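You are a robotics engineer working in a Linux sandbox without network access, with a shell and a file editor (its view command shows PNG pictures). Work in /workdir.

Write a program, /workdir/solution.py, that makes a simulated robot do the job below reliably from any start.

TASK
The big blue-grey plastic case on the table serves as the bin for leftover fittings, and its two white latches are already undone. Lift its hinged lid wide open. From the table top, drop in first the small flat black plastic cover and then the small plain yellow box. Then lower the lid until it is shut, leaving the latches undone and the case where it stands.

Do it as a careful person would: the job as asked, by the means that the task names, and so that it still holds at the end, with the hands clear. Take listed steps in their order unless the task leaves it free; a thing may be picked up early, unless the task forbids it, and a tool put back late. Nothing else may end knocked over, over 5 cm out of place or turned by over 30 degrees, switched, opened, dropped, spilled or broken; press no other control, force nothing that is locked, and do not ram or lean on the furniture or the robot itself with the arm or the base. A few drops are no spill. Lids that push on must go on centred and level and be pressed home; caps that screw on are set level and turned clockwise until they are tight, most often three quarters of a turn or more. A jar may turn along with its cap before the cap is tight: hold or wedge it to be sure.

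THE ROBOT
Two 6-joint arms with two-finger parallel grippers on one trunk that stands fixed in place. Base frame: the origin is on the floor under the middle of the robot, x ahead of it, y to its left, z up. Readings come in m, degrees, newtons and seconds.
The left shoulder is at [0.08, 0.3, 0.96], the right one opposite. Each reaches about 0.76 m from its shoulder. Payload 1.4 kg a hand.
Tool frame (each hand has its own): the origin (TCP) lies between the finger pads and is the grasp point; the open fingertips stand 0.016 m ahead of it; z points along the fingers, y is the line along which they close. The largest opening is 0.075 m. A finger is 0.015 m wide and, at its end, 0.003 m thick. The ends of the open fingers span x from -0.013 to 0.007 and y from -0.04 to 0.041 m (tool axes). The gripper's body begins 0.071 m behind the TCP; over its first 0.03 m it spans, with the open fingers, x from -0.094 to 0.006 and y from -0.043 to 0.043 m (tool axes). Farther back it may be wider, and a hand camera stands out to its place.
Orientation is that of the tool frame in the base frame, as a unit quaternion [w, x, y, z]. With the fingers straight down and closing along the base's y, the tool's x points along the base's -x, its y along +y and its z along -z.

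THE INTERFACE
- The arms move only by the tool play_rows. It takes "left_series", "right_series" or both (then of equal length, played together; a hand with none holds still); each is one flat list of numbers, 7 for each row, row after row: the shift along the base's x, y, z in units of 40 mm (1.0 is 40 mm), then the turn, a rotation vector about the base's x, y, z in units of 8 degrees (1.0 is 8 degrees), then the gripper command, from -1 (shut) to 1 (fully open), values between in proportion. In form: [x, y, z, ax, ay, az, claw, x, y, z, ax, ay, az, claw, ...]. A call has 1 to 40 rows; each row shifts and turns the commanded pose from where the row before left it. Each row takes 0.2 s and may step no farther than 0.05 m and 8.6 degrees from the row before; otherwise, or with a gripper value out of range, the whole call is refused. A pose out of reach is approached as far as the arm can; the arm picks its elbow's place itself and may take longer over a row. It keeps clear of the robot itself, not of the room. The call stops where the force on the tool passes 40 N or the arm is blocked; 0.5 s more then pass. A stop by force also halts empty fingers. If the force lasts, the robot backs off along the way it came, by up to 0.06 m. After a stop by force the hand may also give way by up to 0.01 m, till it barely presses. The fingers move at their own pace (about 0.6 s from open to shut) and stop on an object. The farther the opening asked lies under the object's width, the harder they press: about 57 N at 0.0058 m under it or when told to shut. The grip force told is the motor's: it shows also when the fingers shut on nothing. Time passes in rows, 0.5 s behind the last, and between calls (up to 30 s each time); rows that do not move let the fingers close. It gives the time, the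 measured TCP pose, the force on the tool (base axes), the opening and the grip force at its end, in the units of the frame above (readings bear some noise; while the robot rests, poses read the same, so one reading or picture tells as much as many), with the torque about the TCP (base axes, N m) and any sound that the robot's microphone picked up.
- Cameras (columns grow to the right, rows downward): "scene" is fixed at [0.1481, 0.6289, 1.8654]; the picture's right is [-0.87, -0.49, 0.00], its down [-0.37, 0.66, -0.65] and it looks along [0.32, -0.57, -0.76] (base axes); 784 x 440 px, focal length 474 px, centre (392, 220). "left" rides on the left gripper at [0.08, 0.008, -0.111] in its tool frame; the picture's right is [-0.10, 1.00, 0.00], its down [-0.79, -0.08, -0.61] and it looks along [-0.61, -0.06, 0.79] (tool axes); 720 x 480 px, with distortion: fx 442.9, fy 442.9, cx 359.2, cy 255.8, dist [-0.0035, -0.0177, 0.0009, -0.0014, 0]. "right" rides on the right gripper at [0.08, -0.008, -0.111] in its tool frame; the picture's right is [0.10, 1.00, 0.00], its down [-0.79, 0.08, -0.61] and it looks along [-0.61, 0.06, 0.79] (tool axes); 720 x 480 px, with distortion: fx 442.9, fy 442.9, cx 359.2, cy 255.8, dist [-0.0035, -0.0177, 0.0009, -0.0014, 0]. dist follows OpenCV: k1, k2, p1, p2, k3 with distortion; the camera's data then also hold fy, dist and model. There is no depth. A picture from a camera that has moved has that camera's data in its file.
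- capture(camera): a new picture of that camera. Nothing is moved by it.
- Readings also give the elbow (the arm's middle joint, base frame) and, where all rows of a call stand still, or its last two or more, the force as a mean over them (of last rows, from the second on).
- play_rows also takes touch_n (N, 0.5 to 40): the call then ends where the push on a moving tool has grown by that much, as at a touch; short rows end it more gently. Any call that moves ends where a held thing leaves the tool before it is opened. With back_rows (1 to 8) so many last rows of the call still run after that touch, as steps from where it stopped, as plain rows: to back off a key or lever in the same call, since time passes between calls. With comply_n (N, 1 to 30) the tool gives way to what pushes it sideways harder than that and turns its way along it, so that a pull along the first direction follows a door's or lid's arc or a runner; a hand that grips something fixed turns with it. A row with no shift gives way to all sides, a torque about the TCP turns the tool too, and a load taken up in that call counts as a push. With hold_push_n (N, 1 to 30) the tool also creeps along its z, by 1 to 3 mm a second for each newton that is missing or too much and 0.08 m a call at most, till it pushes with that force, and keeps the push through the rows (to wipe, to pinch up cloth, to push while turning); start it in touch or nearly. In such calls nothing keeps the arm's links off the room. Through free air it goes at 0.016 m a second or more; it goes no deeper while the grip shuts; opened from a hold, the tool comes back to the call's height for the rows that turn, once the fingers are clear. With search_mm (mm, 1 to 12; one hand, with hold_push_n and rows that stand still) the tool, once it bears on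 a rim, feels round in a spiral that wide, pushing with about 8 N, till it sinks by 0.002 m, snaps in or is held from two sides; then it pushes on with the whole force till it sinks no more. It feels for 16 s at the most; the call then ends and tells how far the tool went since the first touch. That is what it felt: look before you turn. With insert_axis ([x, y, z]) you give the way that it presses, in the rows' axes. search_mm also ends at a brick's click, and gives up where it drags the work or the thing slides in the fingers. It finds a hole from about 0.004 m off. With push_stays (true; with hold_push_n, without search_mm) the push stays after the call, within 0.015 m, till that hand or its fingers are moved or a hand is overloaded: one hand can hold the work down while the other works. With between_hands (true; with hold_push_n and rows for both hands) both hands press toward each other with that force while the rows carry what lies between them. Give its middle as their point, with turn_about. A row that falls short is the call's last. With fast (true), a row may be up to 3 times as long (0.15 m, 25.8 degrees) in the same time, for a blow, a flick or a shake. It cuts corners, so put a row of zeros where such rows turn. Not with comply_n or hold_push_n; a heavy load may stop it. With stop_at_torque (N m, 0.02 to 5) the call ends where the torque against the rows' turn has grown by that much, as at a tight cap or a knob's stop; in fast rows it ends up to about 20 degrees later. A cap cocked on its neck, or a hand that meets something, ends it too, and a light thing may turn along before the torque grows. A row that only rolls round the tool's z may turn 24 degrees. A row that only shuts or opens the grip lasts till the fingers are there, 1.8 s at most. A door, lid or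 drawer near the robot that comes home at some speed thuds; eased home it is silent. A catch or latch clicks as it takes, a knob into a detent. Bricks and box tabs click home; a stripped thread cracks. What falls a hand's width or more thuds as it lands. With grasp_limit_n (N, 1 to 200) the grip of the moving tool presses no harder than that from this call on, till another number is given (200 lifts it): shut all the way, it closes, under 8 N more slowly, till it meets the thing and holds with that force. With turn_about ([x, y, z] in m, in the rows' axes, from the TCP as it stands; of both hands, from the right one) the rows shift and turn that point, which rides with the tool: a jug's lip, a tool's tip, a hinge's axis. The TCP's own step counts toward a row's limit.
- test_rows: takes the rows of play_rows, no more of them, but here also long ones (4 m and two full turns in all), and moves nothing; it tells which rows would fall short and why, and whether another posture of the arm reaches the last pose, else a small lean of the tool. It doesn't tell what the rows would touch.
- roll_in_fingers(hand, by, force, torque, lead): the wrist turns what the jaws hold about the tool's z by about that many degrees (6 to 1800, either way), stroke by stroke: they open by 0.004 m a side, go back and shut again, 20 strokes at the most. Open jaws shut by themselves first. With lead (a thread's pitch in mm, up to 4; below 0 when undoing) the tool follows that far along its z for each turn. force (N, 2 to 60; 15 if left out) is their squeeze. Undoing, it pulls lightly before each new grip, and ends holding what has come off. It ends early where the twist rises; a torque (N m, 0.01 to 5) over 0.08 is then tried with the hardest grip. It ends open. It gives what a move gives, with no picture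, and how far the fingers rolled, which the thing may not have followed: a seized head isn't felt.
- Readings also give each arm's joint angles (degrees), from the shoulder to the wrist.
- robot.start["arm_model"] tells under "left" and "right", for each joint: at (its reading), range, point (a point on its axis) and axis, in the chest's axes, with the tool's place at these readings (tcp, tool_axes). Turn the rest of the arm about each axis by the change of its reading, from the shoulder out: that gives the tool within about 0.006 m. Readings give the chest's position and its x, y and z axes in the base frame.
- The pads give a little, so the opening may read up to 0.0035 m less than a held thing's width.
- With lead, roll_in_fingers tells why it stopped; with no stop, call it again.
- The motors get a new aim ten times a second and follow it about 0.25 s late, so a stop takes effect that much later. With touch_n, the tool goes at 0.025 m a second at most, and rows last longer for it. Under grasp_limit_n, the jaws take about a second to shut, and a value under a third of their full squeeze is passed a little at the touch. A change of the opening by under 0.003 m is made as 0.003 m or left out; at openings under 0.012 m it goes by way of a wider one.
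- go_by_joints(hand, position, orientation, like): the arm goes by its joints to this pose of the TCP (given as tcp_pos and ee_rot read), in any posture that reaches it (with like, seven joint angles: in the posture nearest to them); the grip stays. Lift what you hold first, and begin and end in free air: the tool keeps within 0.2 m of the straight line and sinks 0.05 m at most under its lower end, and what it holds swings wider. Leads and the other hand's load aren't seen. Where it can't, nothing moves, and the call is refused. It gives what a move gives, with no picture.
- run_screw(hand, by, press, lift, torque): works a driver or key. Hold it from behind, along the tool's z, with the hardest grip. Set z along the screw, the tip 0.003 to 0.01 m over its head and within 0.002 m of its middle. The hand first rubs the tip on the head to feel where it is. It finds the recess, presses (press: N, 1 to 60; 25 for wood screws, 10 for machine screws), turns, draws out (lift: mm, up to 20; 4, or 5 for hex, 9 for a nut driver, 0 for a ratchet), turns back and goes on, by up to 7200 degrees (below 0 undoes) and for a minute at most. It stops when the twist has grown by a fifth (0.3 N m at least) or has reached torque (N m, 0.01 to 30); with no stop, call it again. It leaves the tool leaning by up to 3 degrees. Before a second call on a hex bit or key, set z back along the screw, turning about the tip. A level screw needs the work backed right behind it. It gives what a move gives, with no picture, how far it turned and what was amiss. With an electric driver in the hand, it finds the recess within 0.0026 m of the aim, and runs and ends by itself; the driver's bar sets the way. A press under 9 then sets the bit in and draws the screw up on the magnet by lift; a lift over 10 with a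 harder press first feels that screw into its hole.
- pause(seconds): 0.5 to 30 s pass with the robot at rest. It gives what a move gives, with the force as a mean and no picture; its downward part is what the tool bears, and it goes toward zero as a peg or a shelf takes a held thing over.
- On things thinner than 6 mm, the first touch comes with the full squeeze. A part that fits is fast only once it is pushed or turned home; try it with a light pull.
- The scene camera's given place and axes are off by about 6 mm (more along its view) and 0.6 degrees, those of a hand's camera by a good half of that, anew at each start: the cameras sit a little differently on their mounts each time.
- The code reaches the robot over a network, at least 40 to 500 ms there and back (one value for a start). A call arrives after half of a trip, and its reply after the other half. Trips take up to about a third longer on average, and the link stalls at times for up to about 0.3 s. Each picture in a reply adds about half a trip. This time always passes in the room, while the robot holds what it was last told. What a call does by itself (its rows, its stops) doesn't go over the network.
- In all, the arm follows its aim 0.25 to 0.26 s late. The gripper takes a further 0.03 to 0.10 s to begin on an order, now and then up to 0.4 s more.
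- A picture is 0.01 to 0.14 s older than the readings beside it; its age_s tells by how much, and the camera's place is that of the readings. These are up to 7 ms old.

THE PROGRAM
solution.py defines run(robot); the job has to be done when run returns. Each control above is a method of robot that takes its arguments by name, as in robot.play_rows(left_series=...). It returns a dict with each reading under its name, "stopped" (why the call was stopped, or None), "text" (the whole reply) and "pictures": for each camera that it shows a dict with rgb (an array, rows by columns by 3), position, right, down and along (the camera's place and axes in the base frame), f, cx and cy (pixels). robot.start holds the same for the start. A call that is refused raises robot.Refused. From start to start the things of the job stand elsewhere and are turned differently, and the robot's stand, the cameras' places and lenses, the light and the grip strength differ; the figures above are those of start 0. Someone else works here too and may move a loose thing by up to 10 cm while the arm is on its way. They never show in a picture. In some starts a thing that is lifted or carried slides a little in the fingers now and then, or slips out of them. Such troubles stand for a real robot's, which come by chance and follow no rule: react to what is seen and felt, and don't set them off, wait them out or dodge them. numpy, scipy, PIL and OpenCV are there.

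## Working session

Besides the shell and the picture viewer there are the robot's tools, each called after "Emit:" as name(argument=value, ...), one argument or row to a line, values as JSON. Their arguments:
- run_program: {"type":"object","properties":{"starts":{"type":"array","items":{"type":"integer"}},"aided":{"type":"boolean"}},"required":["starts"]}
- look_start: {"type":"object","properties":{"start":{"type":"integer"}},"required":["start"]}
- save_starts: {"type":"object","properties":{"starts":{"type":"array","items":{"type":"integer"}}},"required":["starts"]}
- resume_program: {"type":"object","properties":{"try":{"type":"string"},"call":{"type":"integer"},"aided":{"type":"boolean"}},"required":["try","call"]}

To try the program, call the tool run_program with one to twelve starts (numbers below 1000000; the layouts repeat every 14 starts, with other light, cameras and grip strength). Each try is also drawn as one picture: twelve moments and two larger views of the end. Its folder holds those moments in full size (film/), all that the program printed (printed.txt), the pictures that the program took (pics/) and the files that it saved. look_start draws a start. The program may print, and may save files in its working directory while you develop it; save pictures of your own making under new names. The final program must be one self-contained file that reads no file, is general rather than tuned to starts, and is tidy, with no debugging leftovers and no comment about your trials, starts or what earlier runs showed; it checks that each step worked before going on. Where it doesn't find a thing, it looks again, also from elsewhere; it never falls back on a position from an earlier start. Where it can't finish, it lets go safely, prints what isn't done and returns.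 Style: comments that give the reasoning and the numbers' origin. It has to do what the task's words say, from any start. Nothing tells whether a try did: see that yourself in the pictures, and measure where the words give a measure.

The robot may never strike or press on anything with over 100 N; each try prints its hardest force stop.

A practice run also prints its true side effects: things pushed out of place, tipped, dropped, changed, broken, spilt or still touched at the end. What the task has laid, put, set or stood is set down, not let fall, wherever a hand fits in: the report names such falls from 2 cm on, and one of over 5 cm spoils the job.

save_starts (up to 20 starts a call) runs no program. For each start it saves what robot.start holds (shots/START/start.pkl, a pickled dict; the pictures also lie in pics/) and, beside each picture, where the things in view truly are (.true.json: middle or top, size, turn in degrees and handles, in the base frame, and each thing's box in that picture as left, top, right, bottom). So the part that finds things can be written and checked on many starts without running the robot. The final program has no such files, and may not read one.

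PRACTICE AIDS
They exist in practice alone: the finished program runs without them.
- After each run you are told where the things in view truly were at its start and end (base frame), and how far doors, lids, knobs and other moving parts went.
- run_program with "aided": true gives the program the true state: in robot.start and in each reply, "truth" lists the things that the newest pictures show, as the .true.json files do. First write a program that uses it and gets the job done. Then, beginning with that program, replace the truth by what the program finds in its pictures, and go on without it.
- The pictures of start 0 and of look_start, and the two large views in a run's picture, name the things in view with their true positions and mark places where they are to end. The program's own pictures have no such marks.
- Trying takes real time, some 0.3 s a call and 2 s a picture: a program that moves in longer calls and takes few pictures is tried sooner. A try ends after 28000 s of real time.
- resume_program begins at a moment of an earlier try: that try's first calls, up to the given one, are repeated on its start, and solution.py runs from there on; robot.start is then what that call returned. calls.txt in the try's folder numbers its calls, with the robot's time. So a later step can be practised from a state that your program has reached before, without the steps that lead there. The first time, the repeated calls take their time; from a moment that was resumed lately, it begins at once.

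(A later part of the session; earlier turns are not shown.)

Emit:
run_program(
  starts=[107,108,109,110,111,112,113],
)

```text
start 107: the program ran to its end; ended at 352 s after 149 calls; force stops 0; side effects: none; picture: runs/021_start107/film.png
truly, at the start (base frame, m): hinge case lid middle [0.57, 0.159, 0.994], turned to -0.0 degrees (shut 0.0, open 100.0); stay cover middle [0.496, -0.117, 0.888], turned -162.0 degrees; hinge case middle [0.57, 0.16, 0.93], turned -30.0 degrees; bit box middle [0.41, -0.01, 0.919], turned -180.0 degrees; hinge case right latch middle [0.574, -0.053, 0.952], turned to 80.0 degrees (shut 0.0, open 80.0); pipe bender lever middle [0.532, 0.592, 0.945], turned to 0.0 degrees (shut 0.0, open 100.0); hinge case left latch middle [0.384, 0.057, 0.952], turned to 80.0 degrees (shut 0.0, open 80.0); socket parts drawer middle [0.524, 0.157, 0.749], slid to 0.0 (shut 0.0, open 0.372); last length of the pipe in the bender middle [0.58, 0.574, 0.92], turned to 0.0 degrees (shut 0.0, open 30.0); breakers drawer middle [0.524, 0.612, 0.749], slid to 0.0 (shut 0.0, open 0.372); fourth length of the pipe in the bender middle [0.58, 0.658, 0.92], turned to 0.0 degrees (shut 0.0, open 23.0); small wall unit middle [0.41, -0.68, 0.725], turned -90.0 degrees; third length of the pipe in the bender middle [0.58, 0.681, 0.92], turned to 0.0 degrees (shut 0.0, open 23.0); second length of the pipe in the bender middle [0.58, 0.705, 0.92], turned to 0.0 degrees (shut 0.0, open 23.0)
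truly, at the end (base frame, m): hinge case lid middle [0.573, 0.159, 0.994], turned to -0.0 degrees (shut 0.0, open 100.0); stay cover middle [0.576, 0.119, 0.893], turned 148.0 degrees; hinge case middle [0.574, 0.159, 0.93], turned -30.0 degrees; bit box middle [0.486, 0.153, 0.908], turned -159.0 degrees; pipe bender lever middle [0.532, 0.592, 0.945], turned to 0.0 degrees (shut 0.0, open 100.0); cup hinge middle [0.513, 0.301, 0.895], turned -37.0 degrees; cup hinge middle [0.47, 0.226, 0.895], turned -27.0 degrees; last length of the pipe in the bender middle [0.58, 0.574, 0.92], turned to 0.0 degrees (shut 0.0, open 30.0); cup hinge middle [0.422, 0.145, 0.895], turned -30.0 degrees; fourth length of the pipe in the bender middle [0.58, 0.658, 0.92], turned to 0.0 degrees (shut 0.0, open 23.0); third length of the pipe in the bender middle [0.58, 0.681, 0.92], turned to 0.0 degrees (shut 0.0, open 23.0); second length of the pipe in the bender middle [0.58, 0.705, 0.92], turned to 0.0 degrees (shut 0.0, open 23.0); cup hinge middle [0.616, 0.241, 0.895], turned -24.0 degrees; hinge case left latch middle [0.387, 0.057, 0.952], turned to 80.0 degrees (shut 0.0, open 80.0); breakers drawer middle [0.524, 0.612, 0.749], slid to 0.0 (shut 0.0, open 0.372); cup hinge middle [0.573, 0.164, 0.895], turned -35.0 degrees
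truly, parts that move: hinge case lid turns from 0 (shut) to 100 (open) degrees: -0 at the start, -0 to 99.5 on the way, -0 at the end; hinge case right latch turns from 0 (shut) to 80 (open) degrees: 80 at the start, 80 to 80 on the way, 80 at the end; pipe bender lever turns from 0 (shut) to 100 (open) degrees: 0 at the start, 0 to 0 on the way, 0 at the end; hinge case left latch turns from 0 (shut) to 80 (open) degrees: 80 at the start, 80 to 80 on the way, 80 at the end; socket parts drawer slides from 0 (shut) to 372 (open) mm: 0 at the start, 0 to 0 on the way, 0 at the end; last length of the pipe in the bender turns from 0 (shut) to 30 (open) degrees: 0 at the start, 0 to 0 on the way, 0 at the end; breakers drawer slides from 0 (shut) to 372 (open) mm: 0 at the start, 0 to 0 on the way, 0 at the end; fourth length of the pipe in the bender turns from 0 (shut) to 23 (open) degrees: 0 at the start, 0 to 0 on the way, 0 at the end
Done: the cover and the box are in the case, and its lid is shut.

start 108: the program ran to its end; ended at 350 s after 146 calls; force stops 0; side effects: none; picture: runs/021_start108/film.png
truly, at the start (base frame, m): hinge case lid middle [0.57, 0.209, 0.994], turned to -0.0 degrees (shut 0.0, open 100.0); stay cover middle [0.481, -0.072, 0.888], turned 144.0 degrees; hinge case middle [0.57, 0.21, 0.93], turned -30.0 degrees; bit box middle [0.41, 0.04, 0.919], turned -180.0 degrees; hinge case left latch middle [0.384, 0.107, 0.952], turned to 80.0 degrees (shut 0.0, open 80.0); socket parts drawer middle [0.524, 0.207, 0.749], slid to 0.0 (shut 0.0, open 0.372); hinge case right latch middle [0.574, -0.003, 0.952], turned to 80.0 degrees (shut 0.0, open 80.0); pipe bender lever middle [0.532, 0.642, 0.945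], turned to 0.0 degrees (shut 0.0, open 100.0); small wall unit middle [0.41, -0.63, 0.725], turned -90.0 degrees; last length of the pipe in the bender middle [0.58, 0.624, 0.92], turned to 0.0 degrees (shut 0.0, open 30.0); breakers drawer middle [0.524, 0.662, 0.749], slid to 0.0 (shut 0.0, open 0.372); fourth length of the pipe in the bender middle [0.58, 0.708, 0.92], turned to 0.0 degrees (shut 0.0, open 23.0)
truly, at the end (base frame, m): hinge case lid middle [0.57, 0.209, 0.994], turned to -0.0 degrees (shut 0.0, open 100.0); stay cover middle [0.537, 0.277, 0.909], turned -129.0 degrees; hinge case middle [0.571, 0.21, 0.93], turned -30.0 degrees; bit box middle [0.47, 0.158, 0.909], turned 142.0 degrees; cup hinge middle [0.51, 0.352, 0.895], turned -36.0 degrees; cup hinge middle [0.465, 0.274, 0.895], turned -29.0 degrees; pipe bender lever middle [0.532, 0.642, 0.945], turned to 0.0 degrees (shut 0.0, open 100.0); last length of the pipe in the bender middle [0.58, 0.624, 0.92], turned to 0.0 degrees (shut 0.0, open 30.0); hinge case left latch middle [0.384, 0.108, 0.952], turned to 80.0 degrees (shut 0.0, open 80.0); cup hinge middle [0.613, 0.291, 0.895], turned -24.0 degrees; cup hinge middle [0.568, 0.214, 0.895], turned -35.0 degrees; small wall unit middle [0.41, -0.63, 0.725], turned -90.0 degrees; fourth length of the pipe in the bender middle [0.58, 0.708, 0.92], turned to 0.0 degrees (shut 0.0, open 23.0); cup hinge middle [0.523, 0.134, 0.895], turned -33.0 degrees; third length of the pipe in the bender middle [0.58, 0.731, 0.92], turned to 0.0 degrees (shut 0.0, open 23.0)
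truly, parts that move: hinge case lid turns from 0 (shut) to 100 (open) degrees: -0 at the start, -0 to 97 on the way, -0 at the end; hinge case left latch turns from 0 (shut) to 80 (open) degrees: 80 at the start, 80 to 80 on the way, 80 at the end; socket parts drawer slides from 0 (shut) to 372 (open) mm: 0 at the start, 0 to 0 on the way, 0 at the end; hinge case right latch turns from 0 (shut) to 80 (open) degrees: 80 at the start, 80 to 80 on the way, 80 at the end; pipe bender lever turns from 0 (shut) to 100 (open) degrees: 0 at the start, 0 to 0 on the way, 0 at the end; last length of the pipe in the bender turns from 0 (shut) to 30 (open) degrees: 0 at the start, 0 to 0 on the way, 0 at the end; breakers drawer slides from 0 (shut) to 372 (open) mm: 0 at the start, 0 to 0 on the way, 0 at the end; fourth length of the pipe in the bender turns from 0 (shut) to 23 (open) degrees: 0 at the start, 0 to 0 on the way, 0 at the end
Done: the cover and the box are in the case, and its lid is shut.

start 109: the program ran to its end; ended at 436 s after 172 calls; force stops 0; side effects: none; picture: runs/021_start109/film.png
truly, at the start (base frame, m): hinge case lid middle [0.57, 0.159, 0.994], turned to -0.0 degrees (shut 0.0, open 100.0); stay cover middle [0.396, -0.117, 0.888], turned 13.0 degrees; hinge case middle [0.57, 0.16, 0.93], turned -30.0 degrees; bit box middle [0.41, -0.01, 0.919], turned -180.0 degrees; hinge case right latch middle [0.574, -0.053, 0.952], turned to 80.0 degrees (shut 0.0, open 80.0); pipe bender lever middle [0.532, 0.592, 0.945], turned to 0.0 degrees (shut 0.0, open 100.0); hinge case left latch middle [0.384, 0.057, 0.952], turned to 80.0 degrees (shut 0.0, open 80.0); socket parts drawer middle [0.524, 0.157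, 0.749], slid to 0.0 (shut 0.0, open 0.372); last length of the pipe in the bender middle [0.58, 0.574, 0.92], turned to 0.0 degrees (shut 0.0, open 30.0); breakers drawer middle [0.524, 0.612, 0.749], slid to 0.0 (shut 0.0, open 0.372); fourth length of the pipe in the bender middle [0.58, 0.658, 0.92], turned to 0.0 degrees (shut 0.0, open 23.0); small wall unit middle [0.41, -0.68, 0.725], turned -90.0 degrees; third length of the pipe in the bender middle [0.58, 0.681, 0.92], turned to 0.0 degrees (shut 0.0, open 23.0); pipe bender roller middle [0.556, 0.71, 0.92], turned to 0.0 degrees (shut 0.0, open 360.0); second length of the pipe in the bender middle [0.58, 0.705, 0.92], turned to 0.0 degrees (shut 0.0, open 23.0)
truly, at the end (base frame, m): hinge case lid middle [0.571, 0.159, 0.994], turned to -0.0 degrees (shut 0.0, open 100.0); stay cover middle [0.568, 0.125, 0.899], turned -32.0 degrees; hinge case middle [0.571, 0.16, 0.93], turned -30.0 degrees; bit box middle [0.481, 0.139, 0.913], turned 153.0 degrees; pipe bender lever middle [0.532, 0.592, 0.945], turned to 0.0 degrees (shut 0.0, open 100.0); cup hinge middle [0.511, 0.302, 0.895], turned -36.0 degrees; cup hinge middle [0.466, 0.225, 0.895], turned -26.0 degrees; last length of the pipe in the bender middle [0.58, 0.574, 0.92], turned to 0.0 degrees (shut 0.0, open 30.0); cup hinge middle [0.417, 0.146, 0.895], turned -30.0 degrees; fourth length of the pipe in the bender middle [0.58, 0.658, 0.92], turned to 0.0 degrees (shut 0.0, open 23.0); third length of the pipe in the bender middle [0.58, 0.681, 0.92], turned to 0.0 degrees (shut 0.0, open 23.0); pipe bender roller middle [0.556, 0.71, 0.92], turned to 0.0 degrees (shut 0.0, open 360.0); second length of the pipe in the bender middle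 [0.58, 0.705, 0.92], turned to 0.0 degrees (shut 0.0, open 23.0); cup hinge middle [0.614, 0.241, 0.895], turned -24.0 degrees; hinge case left latch middle [0.385, 0.057, 0.952], turned to 80.0 degrees (shut 0.0, open 80.0); first length of the pipe in the bender middle [0.58, 0.728, 0.92], turned to 0.0 degrees (shut 0.0, open 12.0)
truly, parts that move: hinge case lid turns from 0 (shut) to 100 (open) degrees: -0 at the start, -0 to 98.7 on the way, -0 at the end; hinge case right latch turns from 0 (shut) to 80 (open) degrees: 80 at the start, 80 to 80 on the way, 80 at the end; pipe bender lever turns from 0 (shut) to 100 (open) degrees: 0 at the start, 0 to 0 on the way, 0 at the end; hinge case left latch turns from 0 (shut) to 80 (open) degrees: 80 at the start, 80 to 80 on the way, 80 at the end; socket parts drawer slides from 0 (shut) to 372 (open) mm: 0 at the start, 0 to 0 on the way, 0 at the end; last length of the pipe in the bender turns from 0 (shut) to 30 (open) degrees: 0 at the start, 0 to 0 on the way, 0 at the end; breakers drawer slides from 0 (shut) to 372 (open) mm: 0 at the start, 0 to 0 on the way, 0 at the end; fourth length of the pipe in the bender turns from 0 (shut) to 23 (open) degrees: 0 at the start, 0 to 0 on the way, 0 at the end
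The black cover slipped out of the fingers.
Done: the cover and the box are in the case, and its lid is shut.

start 110: the program ran to its end; ended at 441 s after 169 calls; force stops 0; side effects: none; picture: runs/021_start110/film.png
truly, at the start (base frame, m): hinge case lid middle [0.57, 0.159, 0.994], turned to -0.0 degrees (shut 0.0, open 100.0); stay cover middle [0.432, -0.131, 0.888], turned -17.0 degrees; hinge case middle [0.57, 0.16, 0.93], turned -30.0 degrees; bit box middle [0.41, -0.01, 0.919], turned -180.0 degrees; hinge case right latch middle [0.574, -0.053, 0.952], turned to 80.0 degrees (shut 0.0, open 80.0); pipe bender lever middle [0.532, 0.592, 0.945], turned to 0.0 degrees (shut 0.0, open 100.0); hinge case left latch middle [0.384, 0.057, 0.952], turned to 80.0 degrees (shut 0.0, open 80.0); socket parts drawer middle [0.524, 0.157, 0.749], slid to 0.0 (shut 0.0, open 0.372); breakers drawer middle [0.524, 0.612, 0.749], slid to 0.0 (shut 0.0, open 0.372); small wall unit middle [0.41, -0.68, 0.725], turned -90.0 degrees
truly, at the end (base frame, m): hinge case lid middle [0.57, 0.159, 0.994], turned to -0.0 degrees (shut 0.0, open 100.0); stay cover middle [0.595, 0.184, 0.9], turned -35.0 degrees; hinge case middle [0.57, 0.16, 0.93], turned -30.0 degrees; bit box middle [0.486, 0.152, 0.908], turned -139.0 degrees; pipe bender lever middle [0.532, 0.592, 0.945], turned to 0.0 degrees (shut 0.0, open 100.0); cup hinge middle [0.509, 0.302, 0.895], turned -36.0 degrees; cup hinge middle [0.465, 0.226, 0.895], turned -25.0 degrees; cup hinge middle [0.417, 0.144, 0.895], turned -32.0 degrees; cup hinge middle [0.612, 0.242, 0.895], turned -24.0 degrees; hinge case left latch middle [0.384, 0.058, 0.952], turned to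 80.0 degrees (shut 0.0, open 80.0); cup hinge middle [0.568, 0.165, 0.895], turned -35.0 degrees; small wall unit middle [0.41, -0.68, 0.725], turned -90.0 degrees
truly, parts that move: hinge case lid turns from 0 (shut) to 100 (open) degrees: -0 at the start, -0 to 97.5 on the way, -0 at the end; hinge case right latch turns from 0 (shut) to 80 (open) degrees: 80 at the start, 80 to 80 on the way, 80 at the end; pipe bender lever turns from 0 (shut) to 100 (open) degrees: 0 at the start, 0 to 0 on the way, 0 at the end; hinge case left latch turns from 0 (shut) to 80 (open) degrees: 80 at the start, 80 to 80 on the way, 80 at the end; socket parts drawer slides from 0 (shut) to 372 (open) mm: 0 at the start, 0 to 0 on the way, 0 at the end; breakers drawer slides from 0 (shut) to 372 (open) mm: 0 at the start, 0 to 0 on the way, 0 at the end; last length of the pipe in the bender turns from 0 (shut) to 30 (open) degrees: 0 at the start, 0 to 0 on the way, 0 at the end
The black cover slipped out of the fingers.
Done: the cover and the box are in the case, and its lid is shut.

start 111: the program ran to its end; ended at 345 s after 140 calls; force stops 0; side effects: none; picture: runs/021_start111/film.png
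truly, at the start (base frame, m): hinge case lid middle [0.57, 0.109, 0.994], turned to -0.0 degrees (shut 0.0, open 100.0); stay cover middle [0.407, -0.181, 0.888], turned -144.0 degrees; hinge case middle [0.57, 0.11, 0.93], turned -30.0 degrees; bit box middle [0.41, -0.06, 0.919], turned -180.0 degrees; hinge case right latch middle [0.574, -0.103, 0.952], turned to 80.0 degrees (shut 0.0, open 80.0); hinge case left latch middle [0.384, 0.007, 0.952], turned to 80.0 degrees (shut 0.0, open 80.0); socket parts drawer middle [0.524, 0.107, 0.749], slid to 0.0 (shut 0.0, open 0.372); pipe bender lever middle [0.532, 0.542, 0.945], turned to 0.0 degrees (shut 0.0, open 100.0); last length of the pipe in the bender middle [0.58, 0.524, 0.92], turned to 0.0 degrees (shut 0.0, open 30.0); breakers drawer middle [0.524, 0.562, 0.749], slid to 0.0 (shut 0.0, open 0.372); fourth length of the pipe in the bender middle [0.58, 0.608, 0.92], turned to 0.0 degrees (shut 0.0, open 23.0); third length of the pipe in the bender middle [0.58, 0.631, 0.92], turned to 0.0 degrees (shut 0.0, open 23.0); insulating tape middle [0.79, -0.11, 0.889], turned -90.0 degrees
truly, at the end (base frame, m): hinge case lid middle [0.57, 0.109, 0.994], turned to -0.0 degrees (shut 0.0, open 100.0); stay cover middle [0.485, 0.118, 0.9], turned -32.0 degrees; hinge case middle [0.57, 0.11, 0.93], turned -30.0 degrees; bit box middle [0.619, -0.005, 0.905], turned -146.0 degrees; pipe bender lever middle [0.532, 0.542, 0.945], turned to 0.0 degrees (shut 0.0, open 100.0); last length of the pipe in the bender middle [0.58, 0.524, 0.92], turned to 0.0 degrees (shut 0.0, open 30.0); cup hinge middle [0.509, 0.252, 0.895], turned -36.0 degrees; fourth length of the pipe in the bender middle [0.58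, 0.608, 0.92], turned to 0.0 degrees (shut 0.0, open 23.0); cup hinge middle [0.464, 0.174, 0.895], turned -28.0 degrees; third length of the pipe in the bender middle [0.58, 0.631, 0.92], turned to 0.0 degrees (shut 0.0, open 23.0); cup hinge middle [0.419, 0.096, 0.895], turned -29.0 degrees; cup hinge middle [0.612, 0.191, 0.895], turned -24.0 degrees
truly, parts that move: hinge case lid turns from 0 (shut) to 100 (open) degrees: -0 at the start, -0 to 97.9 on the way, -0 at the end; hinge case right latch turns from 0 (shut) to 80 (open) degrees: 80 at the start, 80 to 80 on the way, 80 at the end; hinge case left latch turns from 0 (shut) to 80 (open) degrees: 80 at the start, 80 to 80 on the way, 80 at the end; socket parts drawer slides from 0 (shut) to 372 (open) mm: 0 at the start, 0 to 0 on the way, 0 at the end; pipe bender lever turns from 0 (shut) to 100 (open) degrees: 0 at the start, 0 to 0 on the way, 0 at the end; last length of the pipe in the bender turns from 0 (shut) to 30 (open) degrees: 0 at the start, 0 to 0 on the way, 0 at the end; breakers drawer slides from 0 (shut) to 372 (open) mm: 0 at the start, 0 to 0 on the way, 0 at the end; fourth length of the pipe in the bender turns from 0 (shut) to 23 (open) degrees: 0 at the start, 0 to 0 on the way, 0 at the end
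Done: the cover and the box are in the case, and its lid is shut.

start 112: the program ran to its end; ended at 403 s after 148 calls; force stops 0; side effects: none; picture: runs/021_start112/film.png
truly, at the start (base frame, m): hinge case lid middle [0.57, 0.109, 0.994], turned to -0.0 degrees (shut 0.0, open 100.0); stay cover middle [0.384, -0.188, 0.888], turned 175.0 degrees; hinge case middle [0.57, 0.11, 0.93], turned -30.0 degrees; bit box middle [0.41, -0.06, 0.919], turned -180.0 degrees; hinge case right latch middle [0.574, -0.103, 0.952], turned to 80.0 degrees (shut 0.0, open 80.0); hinge case left latch middle [0.384, 0.007, 0.952], turned to 80.0 degrees (shut 0.0, open 80.0); socket parts drawer middle [0.524, 0.107, 0.749], slid to 0.0 (shut 0.0, open 0.372); pipe bender lever middle [0.532, 0.542, 0.945], turned to 0.0 degrees (shut 0.0, open 100.0); last length of the pipe in the bender middle [0.58, 0.524, 0.92], turned to 0.0 degrees (shut 0.0, open 30.0); breakers drawer middle [0.524, 0.562, 0.749], slid to 0.0 (shut 0.0, open 0.372); insulating tape middle [0.79, -0.11, 0.889], turned -90.0 degrees
truly, at the end (base frame, m): hinge case lid middle [0.57, 0.11, 0.994], turned to -0.0 degrees (shut 0.0, open 100.0); stay cover middle [0.584, 0.063, 0.905], turned 147.0 degrees; hinge case middle [0.571, 0.111, 0.93], turned -30.0 degrees; bit box middle [0.491, 0.088, 0.911], turned -26.0 degrees; pipe bender lever middle [0.532, 0.542, 0.945], turned to 0.0 degrees (shut 0.0, open 100.0); cup hinge middle [0.51, 0.253, 0.895], turned -36.0 degrees; last length of the pipe in the bender middle [0.58, 0.524, 0.92], turned to 0.0 degrees (shut 0.0, open 30.0); cup hinge middle [0.465, 0.175, 0.895], turned -28.0 degrees; cup hinge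 middle [0.419, 0.097, 0.895], turned -29.0 degrees
truly, parts that move: hinge case lid turns from 0 (shut) to 100 (open) degrees: -0 at the start, -0 to 94.9 on the way, -0 at the end; hinge case right latch turns from 0 (shut) to 80 (open) degrees: 80 at the start, 80 to 80 on the way, 80 at the end; hinge case left latch turns from 0 (shut) to 80 (open) degrees: 80 at the start, 80 to 80 on the way, 80 at the end; socket parts drawer slides from 0 (shut) to 372 (open) mm: 0 at the start, 0 to 0 on the way, 0 at the end; pipe bender lever turns from 0 (shut) to 100 (open) degrees: 0 at the start, 0 to 0 on the way, 0 at the end; last length of the pipe in the bender turns from 0 (shut) to 30 (open) degrees: 0 at the start, 0 to 0 on the way, 0 at the end; breakers drawer slides from 0 (shut) to 372 (open) mm: 0 at the start, 0 to 0 on the way, 0 at the end
Done: the cover and the box are in the case, and its lid is shut.

start 113: the program ran to its end; ended at 406 s after 158 calls; force stops 0; side effects: none; picture: runs/021_start113/film.png
truly, at the start (base frame, m): hinge case lid middle [0.57, 0.159, 0.994], turned to -0.0 degrees (shut 0.0, open 100.0); stay cover middle [0.373, -0.121, 0.888], turned 72.0 degrees; hinge case middle [0.57, 0.16, 0.93], turned -30.0 degrees; bit box middle [0.41, -0.01, 0.919], turned -180.0 degrees; hinge case right latch middle [0.574, -0.053, 0.952], turned to 80.0 degrees (shut 0.0, open 80.0); pipe bender lever middle [0.532, 0.592, 0.945], turned to 0.0 degrees (shut 0.0, open 100.0); hinge case left latch middle [0.384, 0.057, 0.952], turned to 80.0 degrees (shut 0.0, open 80.0); socket parts drawer middle [0.524, 0.157, 0.749], slid to 0.0 (shut 0.0, open 0.372); last length of the pipe in the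 bender middle [0.58, 0.574, 0.92], turned to 0.0 degrees (shut 0.0, open 30.0); breakers drawer middle [0.524, 0.612, 0.749], slid to 0.0 (shut 0.0, open 0.372); fourth length of the pipe in the bender middle [0.58, 0.658, 0.92], turned to 0.0 degrees (shut 0.0, open 23.0); small wall unit middle [0.41, -0.68, 0.725], turned -90.0 degrees
truly, at the end (base frame, m): hinge case lid middle [0.57, 0.159, 0.994], turned to -0.0 degrees (shut 0.0, open 100.0); stay cover middle [0.526, 0.149, 0.905], turned 83.0 degrees; hinge case middle [0.571, 0.16, 0.93], turned -30.0 degrees; bit box middle [0.46, 0.158, 0.912], turned 150.0 degrees; pipe bender lever middle [0.532, 0.592, 0.945], turned to 0.0 degrees (shut 0.0, open 100.0); cup hinge middle [0.51, 0.302, 0.895], turned -36.0 degrees; cup hinge middle [0.465, 0.224, 0.895], turned -28.0 degrees; last length of the pipe in the bender middle [0.58, 0.574, 0.92], turned to 0.0 degrees (shut 0.0, open 30.0); fourth length of the pipe in the bender middle [0.58, 0.658, 0.92], turned to 0.0 degrees (shut 0.0, open 23.0); cup hinge middle [0.613, 0.241, 0.895], turned -24.0 degrees; hinge case left latch middle [0.384, 0.058, 0.952], turned to 80.0 degrees (shut 0.0, open 80.0); breakers drawer middle [0.524, 0.612, 0.749], slid to 0.0 (shut 0.0, open 0.372); cup hinge middle [0.569, 0.165, 0.895], turned -35.0 degrees; small wall unit middle [0.41, -0.68, 0.725], turned -90.0 degrees
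truly, parts that move: hinge case lid turns from 0 (shut) to 100 (open) degrees: -0 at the start, -0 to 98.5 on the way, -0 at the end; hinge case right latch turns from 0 (shut) to 80 (open) degrees: 80 at the start, 80 to 80 on the way, 80 at the end; pipe bender lever turns from 0 (shut) to 100 (open) degrees: 0 at the start, 0 to 0 on the way, 0 at the end; hinge case left latch turns from 0 (shut) to 80 (open) degrees: 80 at the start, 80 to 80 on the way, 80 at the end; socket parts drawer slides from 0 (shut) to 372 (open) mm: 0 at the start, 0 to 0 on the way, 0 at the end; last length of the pipe in the bender turns from 0 (shut) to 30 (open) degrees: 0 at the start, 0 to 0 on the way, 0 at the end; breakers drawer slides from 0 (shut) to 372 (open) mm: 0 at the start, 0 to 0 on the way, 0 at the end; fourth length of the pipe in the bender turns from 0 (shut) to 23 (open) degrees: 0 at the start, 0 to 0 on the way, 0 at the end
Done: the cover and the box are in the case, and its lid is shut.
```

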